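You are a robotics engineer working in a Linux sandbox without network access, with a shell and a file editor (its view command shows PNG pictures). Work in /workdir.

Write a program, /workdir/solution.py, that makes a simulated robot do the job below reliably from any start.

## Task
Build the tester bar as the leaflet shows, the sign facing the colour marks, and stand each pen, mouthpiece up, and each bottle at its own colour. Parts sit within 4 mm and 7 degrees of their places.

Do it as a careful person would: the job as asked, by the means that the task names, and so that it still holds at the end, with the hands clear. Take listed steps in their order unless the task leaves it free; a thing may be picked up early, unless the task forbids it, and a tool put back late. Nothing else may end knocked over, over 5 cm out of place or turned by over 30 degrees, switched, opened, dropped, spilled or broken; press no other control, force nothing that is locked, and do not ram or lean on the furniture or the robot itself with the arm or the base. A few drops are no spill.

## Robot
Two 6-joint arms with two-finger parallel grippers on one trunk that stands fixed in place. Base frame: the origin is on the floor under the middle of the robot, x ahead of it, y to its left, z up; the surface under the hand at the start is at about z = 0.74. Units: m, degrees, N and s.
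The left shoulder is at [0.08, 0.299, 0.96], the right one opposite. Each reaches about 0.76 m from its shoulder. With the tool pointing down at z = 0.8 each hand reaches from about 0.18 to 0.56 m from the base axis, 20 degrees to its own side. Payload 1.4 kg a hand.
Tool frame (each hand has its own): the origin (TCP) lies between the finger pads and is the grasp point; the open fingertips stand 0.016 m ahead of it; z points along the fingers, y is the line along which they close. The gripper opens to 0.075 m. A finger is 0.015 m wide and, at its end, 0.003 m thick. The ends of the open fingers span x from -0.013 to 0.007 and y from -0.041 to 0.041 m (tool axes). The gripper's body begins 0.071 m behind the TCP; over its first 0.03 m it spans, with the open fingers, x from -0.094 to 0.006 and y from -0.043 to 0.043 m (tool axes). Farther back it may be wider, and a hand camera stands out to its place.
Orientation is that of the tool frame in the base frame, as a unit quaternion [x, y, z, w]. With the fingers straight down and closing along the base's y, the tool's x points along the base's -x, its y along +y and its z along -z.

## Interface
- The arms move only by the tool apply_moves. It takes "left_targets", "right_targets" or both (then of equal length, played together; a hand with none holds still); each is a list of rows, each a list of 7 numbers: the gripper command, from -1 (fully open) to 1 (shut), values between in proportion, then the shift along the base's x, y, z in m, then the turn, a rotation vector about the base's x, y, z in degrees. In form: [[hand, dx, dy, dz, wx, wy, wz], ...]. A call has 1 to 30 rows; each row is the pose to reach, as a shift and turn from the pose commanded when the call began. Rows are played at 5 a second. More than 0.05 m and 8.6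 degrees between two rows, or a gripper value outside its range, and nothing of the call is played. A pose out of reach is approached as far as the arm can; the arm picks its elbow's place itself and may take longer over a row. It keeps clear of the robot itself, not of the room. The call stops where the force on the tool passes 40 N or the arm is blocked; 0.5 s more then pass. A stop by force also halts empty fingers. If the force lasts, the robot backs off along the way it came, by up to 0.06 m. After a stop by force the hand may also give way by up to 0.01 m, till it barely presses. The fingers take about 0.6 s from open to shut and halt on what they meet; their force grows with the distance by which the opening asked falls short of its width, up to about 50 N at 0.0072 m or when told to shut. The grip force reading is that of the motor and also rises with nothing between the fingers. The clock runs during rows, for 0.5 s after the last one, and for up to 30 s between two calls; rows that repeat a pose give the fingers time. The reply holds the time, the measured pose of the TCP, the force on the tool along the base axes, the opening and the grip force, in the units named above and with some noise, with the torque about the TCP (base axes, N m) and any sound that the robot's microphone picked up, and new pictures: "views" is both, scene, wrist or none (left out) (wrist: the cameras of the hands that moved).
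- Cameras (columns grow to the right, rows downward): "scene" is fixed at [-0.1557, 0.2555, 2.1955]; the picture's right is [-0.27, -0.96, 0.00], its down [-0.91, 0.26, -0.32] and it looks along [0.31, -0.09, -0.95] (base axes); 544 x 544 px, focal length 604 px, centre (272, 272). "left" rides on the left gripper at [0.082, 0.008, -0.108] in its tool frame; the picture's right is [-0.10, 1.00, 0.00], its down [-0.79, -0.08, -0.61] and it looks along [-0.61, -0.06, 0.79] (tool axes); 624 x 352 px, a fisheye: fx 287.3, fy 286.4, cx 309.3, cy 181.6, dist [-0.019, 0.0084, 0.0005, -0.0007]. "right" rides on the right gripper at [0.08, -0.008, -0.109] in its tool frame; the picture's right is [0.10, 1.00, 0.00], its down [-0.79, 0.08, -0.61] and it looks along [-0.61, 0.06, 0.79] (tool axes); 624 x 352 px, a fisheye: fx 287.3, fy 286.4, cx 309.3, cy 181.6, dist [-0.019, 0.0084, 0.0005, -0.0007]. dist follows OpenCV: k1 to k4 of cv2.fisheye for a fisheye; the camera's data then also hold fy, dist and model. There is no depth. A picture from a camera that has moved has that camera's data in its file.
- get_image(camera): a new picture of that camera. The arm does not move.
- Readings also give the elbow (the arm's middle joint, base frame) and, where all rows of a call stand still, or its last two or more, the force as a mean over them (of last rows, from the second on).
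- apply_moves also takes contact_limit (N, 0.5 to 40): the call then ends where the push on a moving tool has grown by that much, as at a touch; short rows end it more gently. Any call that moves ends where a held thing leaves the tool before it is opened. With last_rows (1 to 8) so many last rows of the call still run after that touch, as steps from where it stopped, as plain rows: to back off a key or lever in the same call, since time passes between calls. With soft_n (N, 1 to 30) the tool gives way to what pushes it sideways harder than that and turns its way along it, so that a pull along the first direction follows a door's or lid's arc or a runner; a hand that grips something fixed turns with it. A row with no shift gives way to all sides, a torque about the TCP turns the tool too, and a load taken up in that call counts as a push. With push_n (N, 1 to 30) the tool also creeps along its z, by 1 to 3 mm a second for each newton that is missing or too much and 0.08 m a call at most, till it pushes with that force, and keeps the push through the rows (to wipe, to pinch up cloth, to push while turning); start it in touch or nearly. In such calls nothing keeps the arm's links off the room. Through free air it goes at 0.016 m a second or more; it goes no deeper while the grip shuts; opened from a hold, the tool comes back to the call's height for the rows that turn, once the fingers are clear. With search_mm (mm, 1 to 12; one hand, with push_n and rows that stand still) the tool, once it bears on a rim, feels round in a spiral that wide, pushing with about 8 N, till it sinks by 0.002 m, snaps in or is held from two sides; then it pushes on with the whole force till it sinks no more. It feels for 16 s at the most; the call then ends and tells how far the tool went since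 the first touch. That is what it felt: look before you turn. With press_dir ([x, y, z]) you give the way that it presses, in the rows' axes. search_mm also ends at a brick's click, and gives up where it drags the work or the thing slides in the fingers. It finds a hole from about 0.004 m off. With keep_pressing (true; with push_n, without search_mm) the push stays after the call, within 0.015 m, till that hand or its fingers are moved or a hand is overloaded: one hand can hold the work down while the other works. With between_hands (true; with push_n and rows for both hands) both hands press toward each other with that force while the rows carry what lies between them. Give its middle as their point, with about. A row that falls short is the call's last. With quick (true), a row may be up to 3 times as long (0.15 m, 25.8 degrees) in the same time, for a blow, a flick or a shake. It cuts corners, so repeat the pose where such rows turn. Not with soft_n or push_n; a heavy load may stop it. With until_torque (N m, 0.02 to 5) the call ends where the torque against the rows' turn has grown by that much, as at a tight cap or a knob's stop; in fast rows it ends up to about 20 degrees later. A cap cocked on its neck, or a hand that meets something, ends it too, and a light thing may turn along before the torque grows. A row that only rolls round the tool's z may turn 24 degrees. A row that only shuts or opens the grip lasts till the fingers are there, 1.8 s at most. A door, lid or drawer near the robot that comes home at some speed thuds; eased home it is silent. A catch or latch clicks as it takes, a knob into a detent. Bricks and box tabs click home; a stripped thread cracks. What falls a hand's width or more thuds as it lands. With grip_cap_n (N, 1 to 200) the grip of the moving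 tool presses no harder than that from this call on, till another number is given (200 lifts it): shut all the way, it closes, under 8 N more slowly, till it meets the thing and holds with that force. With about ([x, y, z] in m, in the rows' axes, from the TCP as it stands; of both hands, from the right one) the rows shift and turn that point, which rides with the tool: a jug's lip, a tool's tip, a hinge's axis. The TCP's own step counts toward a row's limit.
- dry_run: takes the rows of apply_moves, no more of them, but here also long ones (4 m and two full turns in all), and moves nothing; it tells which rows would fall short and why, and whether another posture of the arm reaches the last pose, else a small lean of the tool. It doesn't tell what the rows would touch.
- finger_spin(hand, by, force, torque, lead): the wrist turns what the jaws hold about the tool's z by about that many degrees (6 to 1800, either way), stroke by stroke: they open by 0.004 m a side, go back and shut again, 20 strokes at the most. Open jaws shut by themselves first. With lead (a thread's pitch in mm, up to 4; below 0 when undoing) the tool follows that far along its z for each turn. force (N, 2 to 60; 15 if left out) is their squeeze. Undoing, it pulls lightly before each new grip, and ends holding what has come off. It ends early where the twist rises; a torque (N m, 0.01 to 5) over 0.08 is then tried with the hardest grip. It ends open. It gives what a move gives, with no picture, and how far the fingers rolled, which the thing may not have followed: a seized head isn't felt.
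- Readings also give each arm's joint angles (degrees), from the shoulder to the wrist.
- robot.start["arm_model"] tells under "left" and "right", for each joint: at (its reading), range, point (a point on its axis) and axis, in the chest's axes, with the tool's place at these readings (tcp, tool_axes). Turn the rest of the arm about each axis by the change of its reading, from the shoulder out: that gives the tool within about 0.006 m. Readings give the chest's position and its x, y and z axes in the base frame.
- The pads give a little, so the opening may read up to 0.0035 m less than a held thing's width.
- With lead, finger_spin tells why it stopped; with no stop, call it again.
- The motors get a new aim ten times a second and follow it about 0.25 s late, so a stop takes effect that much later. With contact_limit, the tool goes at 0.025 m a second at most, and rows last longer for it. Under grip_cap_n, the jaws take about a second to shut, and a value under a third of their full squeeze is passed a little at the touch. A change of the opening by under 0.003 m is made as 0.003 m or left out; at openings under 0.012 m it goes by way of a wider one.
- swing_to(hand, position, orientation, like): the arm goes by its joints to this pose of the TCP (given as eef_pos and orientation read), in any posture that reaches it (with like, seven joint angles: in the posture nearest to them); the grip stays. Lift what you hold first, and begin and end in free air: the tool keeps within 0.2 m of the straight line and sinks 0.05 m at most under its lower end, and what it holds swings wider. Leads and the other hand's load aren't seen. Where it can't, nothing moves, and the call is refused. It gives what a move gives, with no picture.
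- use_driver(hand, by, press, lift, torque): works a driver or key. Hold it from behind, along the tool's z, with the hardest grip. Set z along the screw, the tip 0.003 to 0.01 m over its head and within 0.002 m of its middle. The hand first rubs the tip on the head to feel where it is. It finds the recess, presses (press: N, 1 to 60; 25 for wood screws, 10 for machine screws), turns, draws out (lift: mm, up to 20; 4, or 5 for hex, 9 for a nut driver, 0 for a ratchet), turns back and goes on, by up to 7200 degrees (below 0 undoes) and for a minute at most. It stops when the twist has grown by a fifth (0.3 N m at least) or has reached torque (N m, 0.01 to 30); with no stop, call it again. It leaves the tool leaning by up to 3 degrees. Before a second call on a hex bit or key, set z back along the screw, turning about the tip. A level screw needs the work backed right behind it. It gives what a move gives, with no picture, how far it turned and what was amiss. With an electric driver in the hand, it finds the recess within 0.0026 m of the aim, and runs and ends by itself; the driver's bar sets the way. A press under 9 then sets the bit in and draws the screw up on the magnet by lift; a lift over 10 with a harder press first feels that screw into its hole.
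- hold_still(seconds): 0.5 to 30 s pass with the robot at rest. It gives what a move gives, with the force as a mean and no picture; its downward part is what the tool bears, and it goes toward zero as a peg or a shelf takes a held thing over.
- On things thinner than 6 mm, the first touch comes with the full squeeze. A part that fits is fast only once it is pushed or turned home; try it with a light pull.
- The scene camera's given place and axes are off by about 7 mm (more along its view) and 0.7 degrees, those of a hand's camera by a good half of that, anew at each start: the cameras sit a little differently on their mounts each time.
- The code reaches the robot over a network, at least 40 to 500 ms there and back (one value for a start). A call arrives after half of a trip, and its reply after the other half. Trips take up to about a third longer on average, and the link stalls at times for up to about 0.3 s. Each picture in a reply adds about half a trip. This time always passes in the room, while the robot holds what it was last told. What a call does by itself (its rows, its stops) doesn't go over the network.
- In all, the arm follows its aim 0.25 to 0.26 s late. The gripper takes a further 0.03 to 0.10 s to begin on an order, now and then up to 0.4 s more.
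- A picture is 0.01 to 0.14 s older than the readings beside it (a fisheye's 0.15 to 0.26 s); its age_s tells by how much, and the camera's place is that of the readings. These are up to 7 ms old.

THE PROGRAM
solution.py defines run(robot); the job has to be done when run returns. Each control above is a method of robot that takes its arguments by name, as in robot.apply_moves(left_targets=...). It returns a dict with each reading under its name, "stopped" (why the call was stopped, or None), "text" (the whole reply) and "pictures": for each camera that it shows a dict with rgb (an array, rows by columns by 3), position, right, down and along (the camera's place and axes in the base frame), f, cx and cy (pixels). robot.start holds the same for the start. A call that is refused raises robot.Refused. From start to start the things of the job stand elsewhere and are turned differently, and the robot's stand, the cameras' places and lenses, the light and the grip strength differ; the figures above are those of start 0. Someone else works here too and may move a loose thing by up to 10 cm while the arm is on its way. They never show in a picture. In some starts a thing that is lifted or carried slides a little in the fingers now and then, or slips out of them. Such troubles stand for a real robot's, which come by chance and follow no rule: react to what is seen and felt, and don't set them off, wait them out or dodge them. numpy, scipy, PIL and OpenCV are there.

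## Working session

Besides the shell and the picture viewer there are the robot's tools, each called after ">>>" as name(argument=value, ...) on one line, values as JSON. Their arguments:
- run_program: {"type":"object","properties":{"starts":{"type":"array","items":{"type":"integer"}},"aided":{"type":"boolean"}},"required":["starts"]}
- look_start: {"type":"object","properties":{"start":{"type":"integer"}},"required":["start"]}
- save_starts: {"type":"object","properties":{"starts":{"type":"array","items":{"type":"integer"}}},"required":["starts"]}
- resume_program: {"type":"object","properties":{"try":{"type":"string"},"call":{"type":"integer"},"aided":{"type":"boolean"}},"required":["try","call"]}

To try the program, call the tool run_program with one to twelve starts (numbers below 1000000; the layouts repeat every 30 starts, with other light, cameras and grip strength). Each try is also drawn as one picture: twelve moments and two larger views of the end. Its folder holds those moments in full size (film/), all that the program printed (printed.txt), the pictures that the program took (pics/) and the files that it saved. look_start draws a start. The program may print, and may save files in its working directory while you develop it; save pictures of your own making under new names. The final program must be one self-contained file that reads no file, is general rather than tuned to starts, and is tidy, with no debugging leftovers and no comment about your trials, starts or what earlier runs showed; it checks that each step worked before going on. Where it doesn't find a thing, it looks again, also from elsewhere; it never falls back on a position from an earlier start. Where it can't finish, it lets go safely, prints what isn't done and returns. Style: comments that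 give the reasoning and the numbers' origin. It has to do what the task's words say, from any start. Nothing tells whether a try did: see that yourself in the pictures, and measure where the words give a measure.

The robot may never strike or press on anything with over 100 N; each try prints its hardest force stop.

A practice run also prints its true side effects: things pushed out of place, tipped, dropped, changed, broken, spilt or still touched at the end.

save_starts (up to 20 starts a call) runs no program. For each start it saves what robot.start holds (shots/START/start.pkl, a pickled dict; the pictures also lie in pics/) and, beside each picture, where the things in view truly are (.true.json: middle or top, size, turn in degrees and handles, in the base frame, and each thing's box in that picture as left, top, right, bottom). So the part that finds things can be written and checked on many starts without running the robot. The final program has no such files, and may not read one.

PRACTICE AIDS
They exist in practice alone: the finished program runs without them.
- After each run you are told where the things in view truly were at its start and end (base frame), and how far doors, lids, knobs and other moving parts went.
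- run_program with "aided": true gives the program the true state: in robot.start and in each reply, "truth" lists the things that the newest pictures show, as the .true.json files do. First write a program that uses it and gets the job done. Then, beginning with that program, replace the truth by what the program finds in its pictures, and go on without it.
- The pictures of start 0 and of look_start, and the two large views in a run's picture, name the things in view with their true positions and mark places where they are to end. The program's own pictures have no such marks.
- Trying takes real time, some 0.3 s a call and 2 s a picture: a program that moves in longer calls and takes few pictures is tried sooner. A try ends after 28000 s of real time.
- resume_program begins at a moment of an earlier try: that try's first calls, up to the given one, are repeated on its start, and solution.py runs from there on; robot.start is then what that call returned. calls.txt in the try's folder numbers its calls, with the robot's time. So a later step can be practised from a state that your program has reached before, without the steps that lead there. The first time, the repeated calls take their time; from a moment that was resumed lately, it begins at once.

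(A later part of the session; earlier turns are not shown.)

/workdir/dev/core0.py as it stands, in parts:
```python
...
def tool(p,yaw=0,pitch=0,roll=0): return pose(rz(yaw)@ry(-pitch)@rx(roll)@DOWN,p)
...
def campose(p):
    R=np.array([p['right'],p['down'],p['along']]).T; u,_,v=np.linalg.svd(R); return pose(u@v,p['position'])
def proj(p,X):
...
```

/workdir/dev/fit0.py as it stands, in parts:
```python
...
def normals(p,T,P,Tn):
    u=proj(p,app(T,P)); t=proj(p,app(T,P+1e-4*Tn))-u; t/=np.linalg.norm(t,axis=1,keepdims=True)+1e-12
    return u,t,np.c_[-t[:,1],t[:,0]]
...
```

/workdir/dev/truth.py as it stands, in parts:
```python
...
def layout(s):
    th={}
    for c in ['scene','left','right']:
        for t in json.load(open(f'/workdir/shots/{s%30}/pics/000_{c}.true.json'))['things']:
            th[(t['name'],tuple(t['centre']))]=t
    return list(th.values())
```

View /workdir/v/a.png

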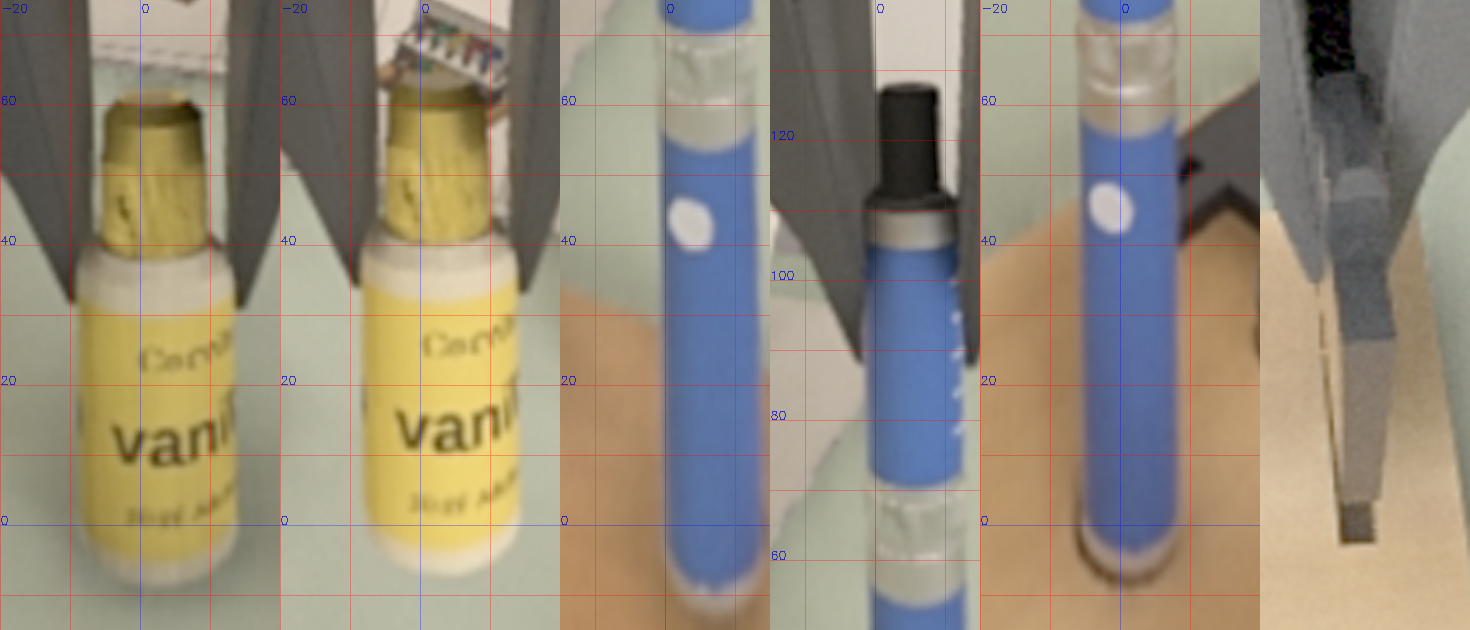

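```bash
mkdir -p /workdir/src; cd /workdir/src; cat > 10_geom.py <<'E'
import itertools

import cv2
import numpy as np
from scipy.optimize import linear_sum_assignment
from scipy.spatial import ConvexHull
from scipy.spatial.transform import Rotation

MM = 0.001
DEG = np.pi / 180
TABLE_Z = 0.74  # given with the robot's data; refined from the pictures
SIDES = {"left": 1, "right": -1}


class Trouble(Exception):
    """A step did not work and cannot be retried from where it stands."""


# ---------------------------------------------------------------- poses (4 x 4 matrices)

def pose(rotation=np.eye(3), position=(0, 0, 0)):
    T = np.eye(4)
    T[:3, :3], T[:3, 3] = rotation, position
    return T


def shift(x=0.0, y=0.0, z=0.0):
    return pose(position=(x, y, z))


def turn(axis, degrees):
    i, j = {"x": (1, 2), "y": (2, 0), "z": (0, 1)}[axis]
    T = np.eye(4)
    T[i, i] = T[j, j] = np.cos(degrees * DEG)
    T[j, i] = np.sin(degrees * DEG)
    T[i, j] = -T[j, i]
    return T


def flat(x, y, yaw, z=0.0):
    return shift(x, y, z) @ turn("z", yaw)


def inverse(T):
    return pose(T[:3, :3].T, -T[:3, :3].T @ T[:3, 3])


def apply(T, points):
    return np.asarray(points) @ T[:3, :3].T + T[:3, 3]


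def nudge(step):
    """Pose from a shift (m) and a rotation vector (rad)."""
    return pose(cv2.Rodrigues(np.array(step[3:], float))[0], step[:3])


def rotation_vector(T):
    return Rotation.from_matrix(T[:3, :3]).as_rotvec()


def blend(A, B, part):
    """The pose that part of the way along the straight line from A to B."""
    rotation = nudge(np.r_[0, 0, 0, rotation_vector(B @ inverse(A)) * part]) @ A
    return pose(rotation[:3, :3], A[:3, 3] + (B[:3, 3] - A[:3, 3]) * part)


def apart(A, B):
    """Distance (m) and angle (degrees) between two poses."""
    cosine = (np.sum(A[:3, :3] * B[:3, :3]) - 1) / 2
    return np.linalg.norm(A[:3, 3] - B[:3, 3]), np.arccos(np.clip(cosine, -1, 1)) / DEG


def yaw_of(T):
    return np.arctan2(T[1, 0], T[0, 0]) / DEG


def tilt_of(T):
    return np.arccos(np.clip(T[2, 2], -1, 1)) / DEG


def wrap(degrees):
    return (degrees + 180) % 360 - 180


def unit(vectors):
    return vectors / (np.linalg.norm(vectors, axis=-1, keepdims=True) + 1e-12)


DOWN = pose(np.diag([-1.0, 1.0, -1.0]))  # fingers straight down, closing along y


def hand(position, yaw=0.0, pitch=0.0, roll=0.0):
    """Tool pose whose fingers lean from straight down by pitch, toward the heading yaw."""
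    return shift(*position) @ turn("z", yaw) @ turn("y", -pitch) @ turn("x", roll) @ DOWN


# ---------------------------------------------------------------- the arm's kinematics

# Link lengths and joint ranges are those of robot.start["arm_model"], turned into the posture
# with the upper arm upright, the forearm level and the tool down. The third of the seven
# joint readings belongs to no joint and is left out.
SHOULDER = np.array([0.06, 0.3, 0.96])
SHOULDER_OFFSET, UPPER_ARM, FOREARM, WRIST_LINK = 0.02, 0.264, (0.245, 0.06), 0.0741
WRIST_IN_TOOL = np.array([-0.044, 0.0, -0.1663])
JOINT_MIN = np.array([-148.0, -88, 2, -88, 2, -118])
JOINT_MAX = np.array([173.0, 118, 175, 88, 178, 118])


def shoulder(side):
    return SHOULDER * [1, SIDES[side], 1]


def heading(side, point):
    """Direction (degrees) in which the arm's first axis sees a point."""
    away = np.asarray(point)[:2] - shoulder(side)[:2]
    return np.arctan2(away[1], away[0]) / DEG


def link_frames(side, q):
    """Frames of the six joints and of the tool."""
    s = SIDES[side]
    steps = [shift(*shoulder(side)) @ turn("z", -s * q[0]),
             shift(SHOULDER_OFFSET) @ turn("y", q[1]),
             shift(z=UPPER_ARM) @ turn("y", q[2] - 90),
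             shift(FOREARM[0], 0, FOREARM[1]) @ turn("y", q[3] - 90),
             shift(z=-WRIST_LINK) @ turn("x", s * (q[4] - 90)),
             turn("z", s * q[5]),
             DOWN @ shift(*-WRIST_IN_TOOL)]
    return list(itertools.accumulate(steps, np.matmul))


def forward(side, q):
    return link_frames(side, q)[-1]


def joint_twists(side, q):
    """Per radian of each joint (columns): the velocity at the origin and the spin."""
    s, frames = SIDES[side], link_frames(side, q)
    axes = np.array([sign * F[:3, k] for F, (sign, k) in
                     zip(frames, [(-s, 2), (1, 1), (1, 1), (1, 1), (s, 0), (s, 2)])])
    origins = np.array([F[:3, 3] for F in frames[:6]])
    return np.hstack([np.cross(origins, axes), axes]).T


def solve_joints(side, T):
    """Joint angles (elbow up) for a tool pose, and the room left to the nearest limit (degrees)."""
    s = SIDES[side]
    wrist = apply(T, WRIST_IN_TOOL) - shoulder(side)
    azimuth = np.arctan2(wrist[1], wrist[0]) / DEG
    M = turn("z", -azimuth) @ T @ DOWN
    pitch = np.arctan2(M[0, 2], M[2, 2])
    out = np.hypot(wrist[0], wrist[1]) - SHOULDER_OFFSET + WRIST_LINK * np.sin(pitch)
    up = wrist[2] + WRIST_LINK * np.cos(pitch)
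    forearm = np.hypot(*FOREARM)
    cosine = (out ** 2 + up ** 2 - UPPER_ARM ** 2 - forearm ** 2) / (2 * UPPER_ARM * forearm)
    bend = np.arccos(np.clip(cosine, -1, 1))
    lean = np.arctan2(out, up) - np.arctan2(forearm * np.sin(bend), UPPER_ARM + forearm * np.cos(bend))
    elbow = bend + np.arctan2(FOREARM[1], FOREARM[0])
    q = np.array([-s * azimuth, lean / DEG, elbow / DEG, 180 + (pitch - lean - elbow) / DEG,
                  90 - s * np.arcsin(np.clip(M[1, 2], -1, 1)) / DEG, s * np.arctan2(M[1, 0], M[1, 1]) / DEG])
    # Near full stretch a millimetre takes degrees, so the last 10 degrees of bend count as a limit.
    stretch = (bend / DEG - 10) / 2 if cosine < 1 else -5 - 100 * (cosine - 1)
    return q, min((q - JOINT_MIN).min(), (JOINT_MAX - q).min(), stretch)

E
cat > 20_shapes.py <<'E'

# ---------------------------------------------------------------- the things, as convex solids

# Sizes are in mm, measured from the hand cameras' pictures. Colours are typical RGB values;
# only their ratios are used, so the light and the camera's cast do not matter.
TABLE = (170, 182, 155)
WOOD, BLOCK, HOLE, SLOT = (205, 155, 100), (165, 118, 72), (115, 80, 48), (60, 42, 26)
DARK, WHITE, SILVER, IVORY = (52, 52, 54), (228, 224, 216), (180, 178, 168), (205, 195, 170)
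COLOURS = {"brown": (112, 72, 50), "green": (50, 145, 95), "yellow": (222, 190, 75),
           "red": (170, 52, 58), "blue": (58, 88, 160)}  # in the leaflet's order
UNREAD = (115, 105, 90)  # stands for a colour that has not been read yet

BASE_HEIGHT = 21.5
PITCH = 40.0  # from hole to hole
PEN_ROW, BOTTLE_ROW = 9.9, -32.4
SLOT_X, SLOT_Y = 112.0, 21.9
PANEL_BODY, TAB_TOP, PANEL_TOP = 62.0, 74.0, 88.0
TAB_Y, FORK_Y = -12.0, 22.0
PEN_RADIUS, PEN_LENGTH = 7.0, 128.0
BOTTLE_RADIUS, BOTTLE_HEIGHT = 11.0, 62.0
SIGN_HEIGHT, NOTCH = 88.0, 6.0


class Solid:
    """A convex piece of one colour, with sample points along its edges."""

    def __init__(self, corners, colour, print_only=False, role=None, edges=True):
        corners = np.array(corners, float) * MM
        self.colour, self.print_only, self.role = colour, print_only, role
        hull = ConvexHull(corners)
        _, first, face = np.unique(hull.equations.round(5) + 0.0, axis=0, return_index=True, return_inverse=True)
        self.normals, self.offsets = hull.equations[first, :3], -hull.equations[first, 3]
        self.corners = corners[hull.vertices]
        self.centre = (corners.min(0) + corners.max(0)) / 2
        self.radius = np.linalg.norm(corners - self.centre, axis=1).max()
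        samples = []  # point, step along the edge, the two faces' normals
        for i, k in itertools.product(range(len(face) if edges else 0), range(3)):
            j = hull.neighbors[i, k]
            if i < j and face[i] != face[j]:
                a, b = corners[np.delete(hull.simplices[i], k)]
                n = int(np.ceil(np.linalg.norm(b - a) / (1.5 * MM)))
                samples += [[a + (b - a) * (m + 0.5) / n, (b - a) / n, self.normals[face[i]], self.normals[face[j]]]
                            for m in range(n)]
        self.samples = np.reshape(samples, (-1, 4, 3))

    def distance(self, points):
        """Signed distance of points from the surface (a little too short off the corners)."""
        return (points @ self.normals.T - self.offsets).max(-1)


def box(x, y, z, colour, **options):
    return Solid(list(itertools.product(x, y, z)), colour, **options)


def ring(radius, z, x=0.0, y=0.0):
    angles = np.arange(20) * 18 * DEG  # 20 corners, 0.6 % out, straddle the true circle
    return [(x + 1.006 * radius * np.cos(a), y + 1.006 * radius * np.sin(a), z) for a in angles]


def drum(radius, z, colour, x=0.0, y=0.0, **options):
    return Solid(ring(radius, z[0], x, y) + ring(radius, z[1], x, y), colour, **options)


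def span(middle, half):
    return middle - half, middle + half


def printed(z):
    """Holes and prints are drawn as patches that stand a hair proud of their face."""
    return z - 1.5, z + 0.03


def base_shape():
    """Origin in the middle of the top; the colour marks lie toward -y."""
    solids = [box(span(0, 130), span(0, 60), (-BASE_HEIGHT, 0), WOOD)]
    for k, name in enumerate(COLOURS):
        x = (k - 2) * PITCH
        solids += [drum(7.55, printed(0), HOLE, x, PEN_ROW, print_only=True),
                   drum(11.4, printed(0), HOLE, x, BOTTLE_ROW, print_only=True),
                   box(span(x, 16), (-58.5, -47.7), printed(0), COLOURS[name], print_only=True, role=k)]
    return solids + [box(span(x, 3.1), span(SLOT_Y, 30.3), printed(0), SLOT, print_only=True)
                     for x in (-SLOT_X, SLOT_X)]


def panel_shape():
    """Origin in the middle of the foot; the fork lies toward +y."""
    def tongue(middle, half, top):
        rings = [(PANEL_BODY - 2, 0), (top - 1.5, 0), (top, 0.8)]  # chamfered tip
        return Solid([(x, y, z) for z, cut in rings for x in span(0, 3 - cut) for y in span(middle, half - cut)], DARK)
    return [box(span(0, 3), span(0, 30), (0, PANEL_BODY), DARK), tongue(TAB_Y, 8, TAB_TOP),
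            tongue(FORK_Y - 5.25, 2.75, PANEL_TOP), tongue(FORK_Y + 5.25, 2.75, PANEL_TOP)]


def shelf_shape():
    """Origin in the middle of the underside."""
    gap = (95, 90, 75)
    return ([box(span(0, 124), span(0, 21), (0, 6), WHITE)]
            + [drum(7.5, printed(6), gap, k * PITCH, print_only=True) for k in range(-2, 3)]
            + [box(span(x, 3.4), span(0, 8.4), printed(6), gap, print_only=True) for x in (-SLOT_X, SLOT_X)])


def sign_shape():
    """Origin in the middle of the lower edge; the print faces -y."""
    face = (200, 197, 190)
    solids = [box(span(0, 124), span(0, 2), (NOTCH, SIGN_HEIGHT), face)]
    solids += [box(x, span(0, 2), (0, NOTCH + 1), face) for x in ((-124, -115.5), (-108.5, 108.5), (115.5, 124))]
    return solids + [box(span((k - 2) * 39.0, 16.5), (-2.03, -0.5), (28, 52), colour, print_only=True)
                     for k, colour in enumerate(COLOURS.values())]


def pen_shape():
    """Origin in the middle of the foot."""
    bands = [(0, 3, SILVER), (3, 58, UNREAD), (58, 73, SILVER), (73, 106, UNREAD), (106, 111, SILVER)]
    return ([drum(PEN_RADIUS, (low, high), colour, role=0 if colour is UNREAD else None) for low, high, colour in bands]
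            + [drum(4.25, (111, PEN_LENGTH), (35, 35, 35))])


def bottle_shape(colour):
    """Origin in the middle of the foot."""
    return [drum(BOTTLE_RADIUS, (0, 4), IVORY), drum(BOTTLE_RADIUS, (4, 35), colour, role=0),
            drum(BOTTLE_RADIUS, (35, 42), IVORY), drum(7.5, (42, BOTTLE_HEIGHT), colour, role=0)]


def block_shape(length, width, height):
    return [box(span(0, length / 2), span(0, width / 2), (0, height), BLOCK)]


def rest_shape():
    return [box(span(x, 5), span(0, 30), (0, 14), BLOCK) for x in (-60, 60)]


# The finger's sections from its tip back: tool z, the span in tool x, the thickness.
FINGER = [(16, -4, 6, 2.5), (0, -15, 7, 7.5), (-20, -31, 8, 14), (-40, -55, 10, 24), (-56, -92, 10, 28)]


def finger_shape(sign):
    """Origin on the gripping face; the finger's back lies toward sign * y."""
    def section(z, low, high, thick):
        return [(x, sign * y, z) for x in (low, high) for y in (0, thick)]
    return [Solid(section(*a) + section(*b), DARK, edges=a[0] >= 0) for a, b in zip(FINGER, FINGER[1:])]


def palm_shape():
    return [box((-96, 12), span(0, 70), (-88, -54), DARK, edges=False)]

E
cat > 30_vision.py <<'E'

# ---------------------------------------------------------------- pictures

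def sample(image, pixels):
    """Bilinear look-up of any number of pixel positions."""
    points = pixels.reshape(-1, 2).astype(np.float32)
    grid = np.vstack([points, np.zeros((1024 - len(points) % 1024, 2), np.float32)]).reshape(-1, 1024, 2)
    values = cv2.remap(image, grid, None, cv2.INTER_LINEAR).reshape(-1, *image.shape[2:])
    return values[:len(points)].reshape(*pixels.shape[:-1], *image.shape[2:])


def tones(rgb):
    """Log brightness and two log colour ratios: gain and cast only add a constant to each.

    Shade changes brightness far more than hue, so the ratios count for more."""
    mix = np.array([[0.3, 0.3, 0.3], [1.4, -1.4, 0.0], [0.5, 0.5, -1.0]], np.float32)
    return np.log(np.asarray(rgb, np.float32) + 15) @ mix.T


class Picture:
    """One picture, with its lens and the node of the camera that took it."""

    def __init__(self, data, camera):
        self.camera, self.rgb = camera, np.asarray(data["rgb"])
        self.focal = np.array([data["f"], data.get("fy", data["f"])])
        self.middle, self.dist = np.array([data["cx"], data["cy"]]), data.get("dist")
        self.smooth = cv2.GaussianBlur(self.rgb.astype(np.float32), (0, 0), 0.7)  # takes the grain off
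        self.usable = np.zeros(self.rgb.shape[:2], np.float32)
        self.usable[3:-3, 3:-3] = 1
        if self.dist is not None:  # the fisheye's image circle ends some 305 px from its middle
            rows, columns = np.indices(self.usable.shape)
            self.usable[np.hypot(columns - self.middle[0], rows - self.middle[1]) > 1.03 * self.focal[0]] = 0

    def stretch(self, angle):
        return 1 + angle ** 2 * np.polyval(self.dist[::-1], angle ** 2)

    def project(self, points):
        """Pixels of points that are given in the camera's frame."""
        if self.dist is None:
            return points[..., :2] / np.maximum(points[..., 2:], MM) * self.focal + self.middle
        across = np.hypot(points[..., 0], points[..., 1]) + 1e-12
        angle = np.arctan2(across, points[..., 2])
        return points[..., :2] * (angle * self.stretch(angle) / across)[..., None] * self.focal + self.middle

    def pixels(self, points):
        return self.project(apply(inverse(self.camera.world), points))

    def rays(self, pixels):
        """Directions of the pixels' rays in the base frame."""
        xy = (pixels - self.middle) / self.focal
        rays = unit(np.c_[xy, np.ones(len(xy))])
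        if self.dist is not None:
            angle = radius = np.linalg.norm(xy, axis=1)
            for _ in range(4):
                angle = radius / self.stretch(angle)
            rays = np.c_[unit(xy) * np.sin(angle)[:, None], np.cos(angle)]
        return rays @ self.camera.world[:3, :3].T


def camera_pose(data):
    u, _, v = np.linalg.svd(np.array([data["right"], data["down"], data["along"]]).T)
    return pose(u @ v, data["position"])


# ---------------------------------------------------------------- what the program believes

class Node:
    """A frame that hangs on a parent frame, with or without a shape."""

    def __init__(self, name, parent=None, local=np.eye(4), solids=()):
        self.name, self.parent, self.local, self.solids = name, parent, local, list(solids)
        self.slots = None  # where its six unknowns sit in the filter, if it has any
        self.colour = None
        if solids:
            self.corners = np.vstack([s.corners for s in solids])
            self.centre = (self.corners.min(0) + self.corners.max(0)) / 2
            self.radius = np.linalg.norm(self.corners - self.centre, axis=1).max()
            self.samples = np.vstack([s.samples for s in solids])

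    @property
    def world(self):
        return self.local if self.parent is None else self.parent.world @ self.local

    def lineage(self):
        return [self] + (self.parent.lineage() if self.parent else [])

    def twists(self):
        """How each unknown moves the frame: velocity at the origin and spin, as columns."""
        T = self.world
        return np.block([[T[:3, :3], np.cross(T[:3, 3], T[:3, :3].T).T], [np.zeros((3, 3)), T[:3, :3]]])

    def get(self):
        return self.local

    def put(self, saved, step):
        self.local = saved @ nudge(step)

    def paint(self, name, role=0):
        self.colour = name
        for solid in self.solids:
            if solid.role == role:
                solid.colour = COLOURS[name]


class Joints(Node):
    """The tool's frame: the joints' readings plus an unknown lasting offset and an unknown play."""

    def __init__(self, side):
        self.side, self.readings, self.errors = side, np.zeros(6), np.zeros(12)
        super().__init__(side + " tool")

    @property
    def offsets(self):
        return (self.errors[:6] + self.errors[6:]) / DEG

    @property
    def angles(self):
        return self.readings + self.offsets

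    def read(self, readings):
        self.readings = readings
        self.local = forward(self.side, self.angles)

    def twists(self):
        return np.tile(joint_twists(self.side, self.angles), 2)

    def get(self):
        return self.errors

    def put(self, saved, step):
        self.errors = saved + step
        self.read(self.readings)


def spread(mm, degrees):
    return np.r_[np.broadcast_to(mm, 3) * MM, np.broadcast_to(degrees, 3) * DEG]


def cast(bodies, origin, rays):
    """For each ray the distance, the body's index (or -1) and the shaded colour of its first hit."""
    depth, owner = np.full(len(rays), np.inf), np.full(len(rays), -1)
    colour = np.tile(np.array(TABLE, float), (len(rays), 1))

    def through(directions, centre, radius):
        return directions @ centre >= np.sqrt(max(centre @ centre - radius ** 2, 0)) - 1e9 * (centre @ centre < radius ** 2)

    for index, body in enumerate(bodies):
        T = body.world
        near = np.flatnonzero(through(rays, apply(T, body.centre) - origin, body.radius))
        start, directions = apply(inverse(T), origin), rays[near] @ T[:3, :3]
        for solid in body.solids if len(near) else ():
            inside = through(directions, solid.centre - start, solid.radius)
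            slope = directions[inside] @ solid.normals.T + 1e-12
            crossing = (solid.offsets - solid.normals @ start) / slope
            entries = np.where(slope < 0, crossing, -np.inf)
            entry, which = entries.max(1), near[inside]
            hit = (entry > 0) & (entry < np.where(slope > 0, crossing, np.inf).min(1)) & (entry < depth[which])
            upward = solid.normals[entries[hit].argmax(1)] @ T[2, :3]
            depth[which[hit]], owner[which[hit]] = entry[hit], index
            colour[which[hit]] = np.outer(0.8 + 0.2 * upward, solid.colour)  # the light comes from above
    return depth, owner, colour


class Edges:
    """The points of the bodies' edges that a picture should show, and the contrast to expect there."""

    def __init__(self, picture, bodies, wanted):
        eye, parts = picture.camera.world[:3, 3], []
        for index, body in enumerate(bodies):
            if body not in wanted or not len(body.samples):
                continue
            T = body.world
            point, step, one, other = body.samples.transpose(1, 0, 2)
            toward = apply(inverse(T), eye) - point
            faces = (np.sum(one * toward, 1) > 0).astype(int) + (np.sum(other * toward, 1) > 0)
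            keep = (faces == 1) | ((faces == 2) & (np.sum(one * other, 1) < 0.5))  # outlines and sharp creases
            pixel = picture.pixels(apply(T, point))
            along = picture.pixels(apply(T, point + step)) - pixel
            # Thin them out evenly to one in 4 px, as nearer ones would tell the same.
            keep &= np.arange(len(point)) * 0.618034 % 1 < np.linalg.norm(along, axis=1) / 4
            keep &= sample(picture.usable, pixel) > 0.99
            parts.append(np.c_[np.full(keep.sum(), index), point[keep], apply(T, point[keep]), pixel[keep], unit(along[keep])])
        data = np.vstack(parts)
        pixel, along = data[:, 7:9], data[:, 9:11]
        across = along[:, ::-1] * [-1, 1]
        # Rays on the edge and to both sides of it tell whether it is hidden and what borders it.
        rays = picture.rays(np.vstack([pixel + k * across for k in (0, -1.3, 1.3, -4, 4)]))
        depth, owner, colour = (a.reshape(5, len(data), *a.shape[1:]) for a in cast(bodies, eye, rays))
        distance = np.linalg.norm(data[:, 4:7] - eye, axis=1)
        contrast = colour[2] - colour[1]
        keep = (depth[0] > distance - 0.7 * MM) & (np.linalg.norm(contrast, axis=1) > 22)
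        keep &= ~((owner[1:] != data[:, 0]) & (depth[1:] < distance - 12 * MM)).any(0)  # too near a nearer outline
        self.bodies, self.owner, self.points = bodies, data[keep, 0].astype(int), data[keep, 1:4]
        self.along, self.across, self.contrast = along[keep], across[keep], unit(contrast[keep])

    def world(self):
        poses = np.array([body.world for body in self.bodies])[self.owner]
        return np.einsum("nij,nj->ni", poses[:, :3, :3], self.points) + poses[:, :3, 3]

    def measure(self, picture, reach):
        """Where the picture shows each point's edge, up to reach px across it, and whether it does."""
        pixel = picture.pixels(self.world())
        steps = np.arange(-reach - 1, reach + 1.01, 0.5)
        line = pixel[:, None] + steps[:, None] * self.across[:, None]
        profile = sum(sample(picture.smooth, line + k * self.along[:, None]) for k in (-1, 0, 1)) / 3
        slope = profile[:, 2:] - profile[:, :-2]
        strength = np.linalg.norm(slope, axis=2)
        fitting = np.einsum("nsc,nc->ns", slope, self.contrast) > 0.1 * strength
        # Grain makes slopes of up to about 3 levels a pixel; beyond 20, more is no surer.
        middle = strength[:, 1:-1]
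        peaks = (middle >= strength[:, 2:]) & (middle > strength[:, :-2]) & (middle > 3.5) & fitting[:, 1:-1]
        merit = peaks * np.minimum(middle, 20) * np.exp(-(steps[2:-2] / reach) ** 2)
        best, rows = merit.argmax(1), np.arange(len(pixel))
        before, at, after = (strength[rows, best + k] for k in range(3))
        offset = steps[best + 2] + 0.25 * (before - after) / np.minimum(before - 2 * at + after, -1e-6)
        return pixel + offset[:, None] * self.across, merit.max(1) > 0


class Belief:
    """All frames with one joint covariance: an iterated Kalman filter fed by edges in pictures.

    The same picture thus places the things and calibrates the arm and the camera's mount."""

    def __init__(self):
        self.nodes, self.covariance = [], np.zeros((0, 0))

    def add(self, node, sigma=None):
        self.nodes.append(node)
        if sigma is not None:
            node.slots = len(self.covariance) + np.arange(len(sigma))
            self.covariance = np.pad(self.covariance, (0, len(sigma)))
            self.forget(node.slots, sigma)
        return node

    def forget(self, slots, sigma):
        self.covariance[slots, :] = self.covariance[:, slots] = 0
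        self.covariance[slots, slots] = np.square(sigma)

    def loosen(self, node, sigma):
        self.covariance[node.slots, node.slots] += np.square(sigma)

    def hang(self, node, parent, world, sigma):
        """Put a node at a new place, on a new parent."""
        node.parent, node.local = parent, inverse(parent.world) @ world
        self.forget(node.slots, sigma)

    def bodies(self):
        return [node for node in self.nodes if node.solids]

    def family(self, root):
        return [body for body in self.bodies() if root in body.lineage()]

    def save(self):
        return {node: node.get() for node in self.nodes if node.slots is not None}

    def restore(self, saved, step=None):
        for node, value in saved.items():
            node.put(value, np.zeros(len(node.slots)) if step is None else step[node.slots])

    def jacobian(self, picture, edges):
        """The edge points' pixels, and how the unknowns move them across their edges."""
        points = edges.world()
        pixel = picture.pixels(points)
        gradient = np.stack([np.sum((picture.pixels(points + 1e-5 * e) - pixel) * edges.across, 1) / 1e-5
                             for e in np.eye(3)], 1)
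        wrench = np.c_[gradient, np.cross(points, gradient)]
        J = np.zeros((len(points), len(self.covariance)))
        for node in self.nodes:
            if node.slots is not None:
                moves = np.array([node in body.lineage() for body in edges.bodies], int)[edges.owner]
                moves -= node in picture.camera.lineage()
                if moves.any():
                    J[:, node.slots] = moves[:, None] * (wrench @ node.twists())
        return pixel, J

    def solve(self, picture, edges, targets, trust, scale, saved, step):
        """Two Gauss-Newton steps toward the measured edges; misses beyond scale px count for little."""
        for _ in range(2):
            pixel, J = self.jacobian(picture, edges)
            miss = np.sum((targets - pixel) * edges.across, 1)
            weight = trust / (1 + (miss / scale) ** 2)
            information = J.T @ (J * weight[:, None])
            covariance = np.linalg.solve(np.eye(len(step)) + self.covariance @ information, self.covariance)
            step = covariance @ (J.T @ (weight * (miss + J @ step)))
            self.restore(saved, step)
        return step, (covariance + covariance.T) / 2

    def update(self, picture, wanted, hints=None, needed=()):
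        """Fit the wanted bodies to a picture, and return the share of each one's edges that it shows.

        hints gives poses to begin the fit from. Nothing is kept unless all needed bodies fit."""
        bodies, saved = self.bodies(), self.save()
        step, covariance = np.zeros(len(self.covariance)), self.covariance
        if hints:
            for node, world in hints.items():
                node.local = inverse(node.parent.world) @ world
            edges = Edges(picture, bodies, [body for node in hints for body in self.family(node)])
            targets = picture.pixels(edges.world())
            self.restore(saved)
            step, _ = self.solve(picture, edges, targets, 1.0, 100, saved, step)
        wanted, shares = list(wanted), {}
        for reaches in ((5, 3), (2,), (1.5,)):
            edges = Edges(picture, bodies, wanted)
            if not len(edges.owner):
                break
            for reach in reaches:
                targets, found = edges.measure(picture, reach)
                # Neighbouring points share their errors, so each counts as if it were 1 px unsure.
                step, covariance = self.solve(picture, edges, targets, 1.0 * found, reach / 3, saved, step)
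            close = found & (np.abs(np.sum((targets - picture.pixels(edges.world())) * edges.across, 1)) < 1)
            for body in wanted:
                own = edges.owner == bodies.index(body)
                shares[body] = close[own].mean() if own.sum() >= 12 else np.nan
            wanted = [body for body in wanted if shares[body] >= SHOWN - 0.1]
            if not wanted:
                break
        if wanted and all(shares.get(body, 0) >= SHOWN for body in needed):
            self.covariance = covariance
        else:
            self.restore(saved)
        self.edges = edges
        return shares

    def search(self, picture, root, middle, reach, yaws, count=1):
        """The places within reach of middle where the picture looks most like a thing on the table.

        Returns (score, pose) pairs, best first; the score is the share of the thing's contrast that
        the picture bears out."""
        kept, eye = root.local, picture.camera.world[:3, 3]
        family, start = self.family(root), root.world
        size = np.ptp(np.vstack([apply(inverse(start) @ body.world, body.corners) for body in family]), axis=0)
        distance = np.linalg.norm(np.r_[middle, start[2, 3]] - eye)
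        pixel = distance / picture.focal[0]
        grid = max(1.3 * pixel, min(size[:2]) / 10, min(reach) / 60)
        usable = picture.usable * self.unhidden(picture, family)
        # A template holds as long as the line of sight changes by no more than some 7 degrees.
        tiles = [np.arange(n) * 2 * r / n - r + r / n for r, n in
                 zip(reach, np.ceil(np.array(reach) / (0.12 * distance)).astype(int))]
        half = [r / len(t) for r, t in zip(reach, tiles)]

        def scan(image, centre, yaw, half, grid):
            world = shift(*centre - start[:2, 3]) @ start @ turn("z", yaw)
            root.local = inverse(root.parent.world) @ world
            moves = np.array([(x, y, 0) for x in np.arange(-half[0], half[0] + grid / 2, grid)
                              for y in np.arange(-half[1], half[1] + grid / 2, grid)])
            scores = likeness(picture, image, usable, family, moves)
            return scores.max(), shift(*moves[scores.argmax()]) @ world

        coarse = cv2.GaussianBlur(tones(picture.smooth), (0, 0), 0.5 * grid / pixel)
        found = [scan(coarse, np.add(middle, tile), yaw, half, grid)
                 for tile in itertools.product(*tiles) for yaw in yaws]
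        fine, results = tones(picture.smooth), []
        spacing = yaws[1] - yaws[0] if len(yaws) > 1 else 0
        for _, world in sorted(found, key=lambda pair: -pair[0])[:count + 2]:
            yaw = yaw_of(inverse(start) @ world)
            results.append(max((scan(fine, world[:2, 3], yaw + k, (grid, grid), grid / 3)
                                for k in np.unique(np.linspace(-0.6, 0.6, 5) * spacing)), key=lambda pair: pair[0]))
        root.local = kept
        return sorted(results, key=lambda pair: -pair[0])[:count]

    def unhidden(self, picture, family):
        """Mask of the pixels that neither hand, nor what it holds, covers."""
        hands = [body for body in self.bodies()
                 if isinstance(body.lineage()[-1], Joints) and body not in family]
        height, width = picture.usable.shape
        pixels = np.stack(np.meshgrid(np.arange(1.5, width, 4), np.arange(1.5, height, 4)), -1)
        _, owner, _ = cast(hands, picture.camera.world[:3, 3], picture.rays(pixels.reshape(-1, 2)))
        free = cv2.erode((owner < 0).astype(np.float32).reshape(pixels.shape[:2]), np.ones((3, 3)))
        return cv2.resize(free, (width, height), interpolation=cv2.INTER_NEAREST)


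SHOWN = 0.55  # a thing in its place shows 0.7 or more of its edges; by chance some 0.3 are met


def likeness(picture, image, usable, family, moves):
    """Score of the bodies' rendering against a picture's tones, for each of many shifts."""
    eye = picture.camera.world[:3, 3]
    corners = np.vstack([apply(body.world, body.corners) for body in family])
    pixels = picture.pixels(corners)
    low, size = pixels.min(0), np.ptp(pixels, axis=0)
    step = max(0.8, np.sqrt(ConvexHull(pixels, qhull_options="QJ").volume / 350))  # some 350 rays on the thing
    grid = np.stack(np.meshgrid(*[np.arange(a - 4 * step, a + b + 4 * step, step) for a, b in zip(low, size)]), -1)
    rays = picture.rays(grid.reshape(-1, 2))
    depth, owner, colour = cast(family, eye, rays)
    on = (owner >= 0).reshape(grid.shape[:2]).astype(np.uint8)
    keep = cv2.dilate(on, np.ones((7, 7))).ravel() > 0  # the thing and a rim of table round it
    if not on.any():
        return np.zeros(len(moves))
    depth = np.where(owner >= 0, depth, np.linalg.norm(corners.mean(0) - eye))
    points = (eye + rays * depth[:, None])[keep]
    template = cv2.GaussianBlur(tones(colour).reshape(*on.shape, 3), (0, 0), 0.6).reshape(-1, 3)[keep]
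    view = inverse(picture.camera.world)
    where = picture.project((apply(view, points)[None] + (moves @ view[:3, :3].T)[:, None]).astype(np.float32))
    seen, weight = sample(image, where), sample(usable, where)
    total = weight.sum(1, keepdims=True) + 1e-6
    seen_mean, template_mean = np.einsum("mn,mnc->mc", weight, seen) / total, weight @ template / total
    both = np.einsum("mn,mnc,nc->m", weight, seen, template) / total[:, 0] - np.sum(seen_mean * template_mean, 1)
    seen_power = np.einsum("mn,mnc,mnc->m", weight, seen, seen) / total[:, 0] - np.sum(seen_mean ** 2, 1)
    template_power = weight @ np.sum(template ** 2, 1) / total[:, 0] - np.sum(template_mean ** 2, 1)
    in_view = np.minimum(1, weight.mean(1) / 0.5)  # half of the thing is enough to know it by
    return 2 * both / (seen_power + template_power + 1e-3) * in_view

E
cd ..; cat > build.py <<'E'
import glob,sys
src=''.join(open(f).read() for f in sorted(glob.glob('/workdir/src/*.py')))
open('/workdir/dev/sol.py','w').write(src)
if len(sys.argv)>1:
    open('/workdir/solution.py','w').write(src+(open(sys.argv[1]).read() if sys.argv[1]!='final' else ''))
E
python3 build.py; cat > dev/geofit.py <<'E'
import sys; sys.path.insert(0,'/workdir/dev')
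from sol import *
import pickle, time
import calib1
np.set_printoptions(precision=2,suppress=True,linewidth=170)
def world(start,truth,cal=None):
    B=Belief(); N={}
    T=N['table']=B.add(Node('table',None,shift(z=TABLE_Z)),spread([0,0,.3],0))
    def at(name,k=0): return [t for t in truth if t['name']==name][k]
    def fl(t,z=0): return flat(*t['centre'][:2],t['yaw'],z)
    st=lambda mm=1,d=.5: spread([mm,mm,.2],[.05,.05,d])
    N['base']=B.add(Node('base',T,fl(at('tester bar base'),BASE_HEIGHT*MM),base_shape()),st())
    p0,p1=at('side panel',0),at('side panel',1); c=(np.array(p0['centre'])+p1['centre'])/2
    N['pb']=B.add(Node('pb',T,flat(c[0],c[1],p0['yaw']),block_shape(120,76,18)),st())
    for k,x in enumerate((-30,30)): N[f'panel{k}']=B.add(Node(f'panel{k}',N['pb'],shift(x*MM,0,.006),panel_shape()),spread(.4,.4))
    N['rest']=B.add(Node('rest',T,fl(at('pen shelf')),rest_shape()),st()); N['shelf']=B.add(Node('shelf',N['rest'],shift(z=.014),shelf_shape()),st())
    N['sb']=B.add(Node('sb',T,fl(at('sign')),block_shape(120,50,18)),st()); N['sign']=B.add(Node('sign',N['sb'],shift(z=.006),sign_shape()),spread([1,.5,.3],[2,.1,.3]))
    N['penb']=B.add(Node('penb',T,fl(at('blue tester pen')),block_shape(220,48,28)),st())
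    for c,b in zip(COLOURS,['tobacco','menthol','vanilla','cherry','blueberry']):
        N[c+'pen']=B.add(Node(c+'pen',N['penb'],inverse(N['penb'].world)@fl(at(c+' tester pen'),.746),pen_shape()),spread([.7,.7,.2],[.7,.7,0])); N[c+'pen'].paint(c)
        N[c+'bot']=B.add(Node(c+'bot',T,fl(at(b+' tester bottle')),bottle_shape(COLOURS[c])),spread([.5,.5,.1],0))
    for s in SIDES:
        J=N[s]=B.add(Joints(s),np.r_[[2*DEG]*6,[.12*DEG]*6]); m=inverse(calib1.rd(start,s))@camera_pose(start['pictures'][s])
        N[s+'cam']=B.add(Node(s+'cam',J,m),spread([4,4,6],.5))
        if cal is not None:
            o=cal[s]; J.errors=np.r_[o[:6]*DEG,np.zeros(6)]; N[s+'cam'].local=m@nudge(np.r_[o[6:9]*MM,o[9:12]*DEG])
        for g in(-1,1): N[s+str(g)]=B.add(Node(s+'finger',J,np.eye(4),finger_shape(g)))
        B.add(Node(s+'palm',J,np.eye(4),palm_shape()))
    return B,N
def sense(B,N,r):
    for s in SIDES:
        N[s].errors=np.r_[N[s].errors[:6],np.zeros(6)]; N[s].read(calib1.jq(r,s)); B.forget(N[s].slots[6:],[.12*DEG]*6)
        for g in(-1,1): N[s+str(g)].local=shift(y=g*r[s+'_grip_width']/2)
def overlay(pic,edges,sc=2,box=None):
    im=cv2.resize(pic.rgb[...,::-1],None,fx=sc,fy=sc,interpolation=cv2.INTER_CUBIC); t,f=edges.measure(pic,1.5); p=pic.pixels(edges.world())
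    c=f&(np.linalg.norm(t-p,axis=1)<1)
    for u,k in zip(p,c): cv2.circle(im,tuple(np.round(((u+.5)*sc-.5)*8).astype(int)),8,(0,255,0) if k else (0,0,255),-1,cv2.LINE_AA,3)
    return im[::-1,::-1].copy() if pic.dist is not None else im
if __name__=='__main__':
    from truth import layout
    start=pickle.load(open('shots/1/start.pkl','rb')); B,N=world(start,layout(1),calib1.O); ims=[]
    for f,idx in [('004',[1,4,6,7,8,15,16,17]),('006',[8,11,14,17,20,23,26,29,32,35,37,38,39])]:
        L=pickle.load(open(f'runs/{f}_start1/log.pkl','rb'))
        for i in idx:
            r=L[i]
            if not r['pictures']: continue
            s=list(r['pictures'])[0]; sense(B,N,r); pic=Picture(r['pictures'][s],N[s+'cam']); t=time.time()
            sh=B.update(pic,[b for b in B.bodies() if 'finger' not in b.name])
            print(f,i,'%.1fs'%(time.time()-t),{b.name:round(float(v),2) for b,v in sh.items() if v==v})
            ims.append(overlay(pic,Edges(pic,B.bodies(),B.bodies()),1.4))
    cv2.imwrite('v/a.png',np.vstack([np.hstack([ims[a],ims[b]]) for a,b in[(1,4),(6,7),(12,19)]]))
E
python3 dev/geofit.py
```

```text
004 1 0.2s {'base': 0.93, 'pb': 0.94, 'panel0': 0.84, 'panel1': 0.8, 'shelf': 1.0, 'sb': 0.79, 'sign': 0.39, 'penb': 1.0, 'greenpen': 0.73, 'redpen': 0.89}
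004 4 0.2s {'base': 0.97, 'pb': 0.72, 'panel0': 0.86, 'panel1': 0.9, 'rest': 0.43, 'shelf': 0.97, 'sb': 0.95, 'sign': 0.33}
004 6 0.2s {'base': 0.97, 'pb': 0.93, 'panel0': 0.96, 'rest': 0.66, 'shelf': 0.84, 'penb': 0.97, 'greenpen': 0.88}
004 7 0.3s {'base': 0.97, 'pb': 0.87, 'panel0': 0.88, 'panel1': 0.95, 'rest': 0.6, 'shelf': 0.99, 'sb': 0.89, 'sign': 0.64, 'penb': 1.0, 'brownpen': 0.7, 'brownbot': 0.74, 'yellowpen': 0.51, 'yellowbot': 0.67, 'redbot': 0.67, 'bluepen': 0.76, 'bluebot': 0.7}
004 8 0.2s {'base': 0.75, 'sb': 0.84, 'sign': 0.54, 'penb': 1.0, 'greenpen': 0.85, 'redpen': 0.78, 'bluepen': 0.81}
004 15 0.2s {'base': 0.91, 'pb': 0.69, 'sb': 0.94, 'sign': 0.81, 'penb': 1.0, 'brownbot': 0.22, 'yellowbot': 0.27, 'redbot': 0.19, 'bluebot': 0.21}
004 16 0.2s {'base': 0.94, 'sb': 0.97, 'sign': 0.84, 'penb': 0.98, 'brownbot': 0.85, 'yellowbot': 0.37, 'redbot': 0.77, 'bluebot': 0.7}
004 17 0.2s {'base': 0.83, 'sb': 0.91, 'sign': 0.59, 'penb': 0.93, 'brownpen': 0.86, 'greenpen': 0.84, 'yellowpen': 0.8, 'redpen': 0.77, 'bluepen': 0.82}
006 8 0.1s {'pb': 0.97, 'panel0': 0.84, 'shelf': 0.98, 'sign': 0.36}
006 11 0.1s {'panel0': 0.86, 'shelf': 1.0, 'sign': 0.0}
006 14 0.2s {'base': 0.96, 'pb': 0.62, 'panel1': 0.88, 'rest': 0.66, 'shelf': 0.97, 'sb': 1.0, 'sign': 0.82}
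006 17 0.2s {'base': 0.9, 'pb': 0.7, 'panel1': 0.83, 'rest': 0.75, 'shelf': 0.98, 'sb': 0.96, 'sign': 0.75, 'yellowbot': 0.86}
006 20 0.2s {'base': 0.91, 'pb': 0.97, 'panel0': 0.84, 'panel1': 0.74, 'rest': 0.79, 'shelf': 0.93, 'sb': 0.97, 'sign': 0.59, 'greenbot': 0.71}
006 23 0.1s {'pb': 0.76, 'panel0': 0.85, 'panel1': 0.8, 'sb': 0.89, 'sign': 0.65}
006 26 0.2s {'base': 0.95, 'pb': 0.89, 'panel0': 0.91, 'panel1': 0.89, 'rest': 0.5, 'shelf': 1.0, 'sb': 0.92, 'sign': 0.31, 'penb': 1.0, 'greenpen': 0.87, 'redpen': 0.91, 'bluepen': 1.0}
006 29 0.2s {'base': 0.99, 'pb': 0.97, 'panel0': 1.0, 'panel1': 0.9, 'rest': 0.64, 'shelf': 0.98, 'penb': 1.0, 'brownpen': 0.93, 'greenpen': 0.81, 'redpen': 0.86, 'bluepen': 0.92}
006 32 0.1s {'pb': 0.9, 'panel1': 0.85, 'rest': 0.49, 'shelf': 0.98, 'sb': 0.91, 'sign': 0.6}
006 35 0.2s {'pb': 0.94, 'panel1': 0.85, 'rest': 0.77, 'shelf': 1.0, 'sb': 0.98, 'sign': 0.65}
006 37 0.1s {'base': 0.74, 'sb': 0.84, 'sign': 0.63, 'penb': 1.0, 'greenpen': 0.89}
006 38 0.2s {'base': 0.88, 'sb': 0.82, 'sign': 0.67, 'penb': 0.99, 'brownpen': 0.84, 'greenpen': 0.91, 'redpen': 0.76, 'bluepen': 0.77}
006 39 0.2s {'base': 0.65, 'sb': 0.91, 'sign': 0.46, 'penb': 1.0, 'greenpen': 0.8, 'redpen': 0.72}
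```

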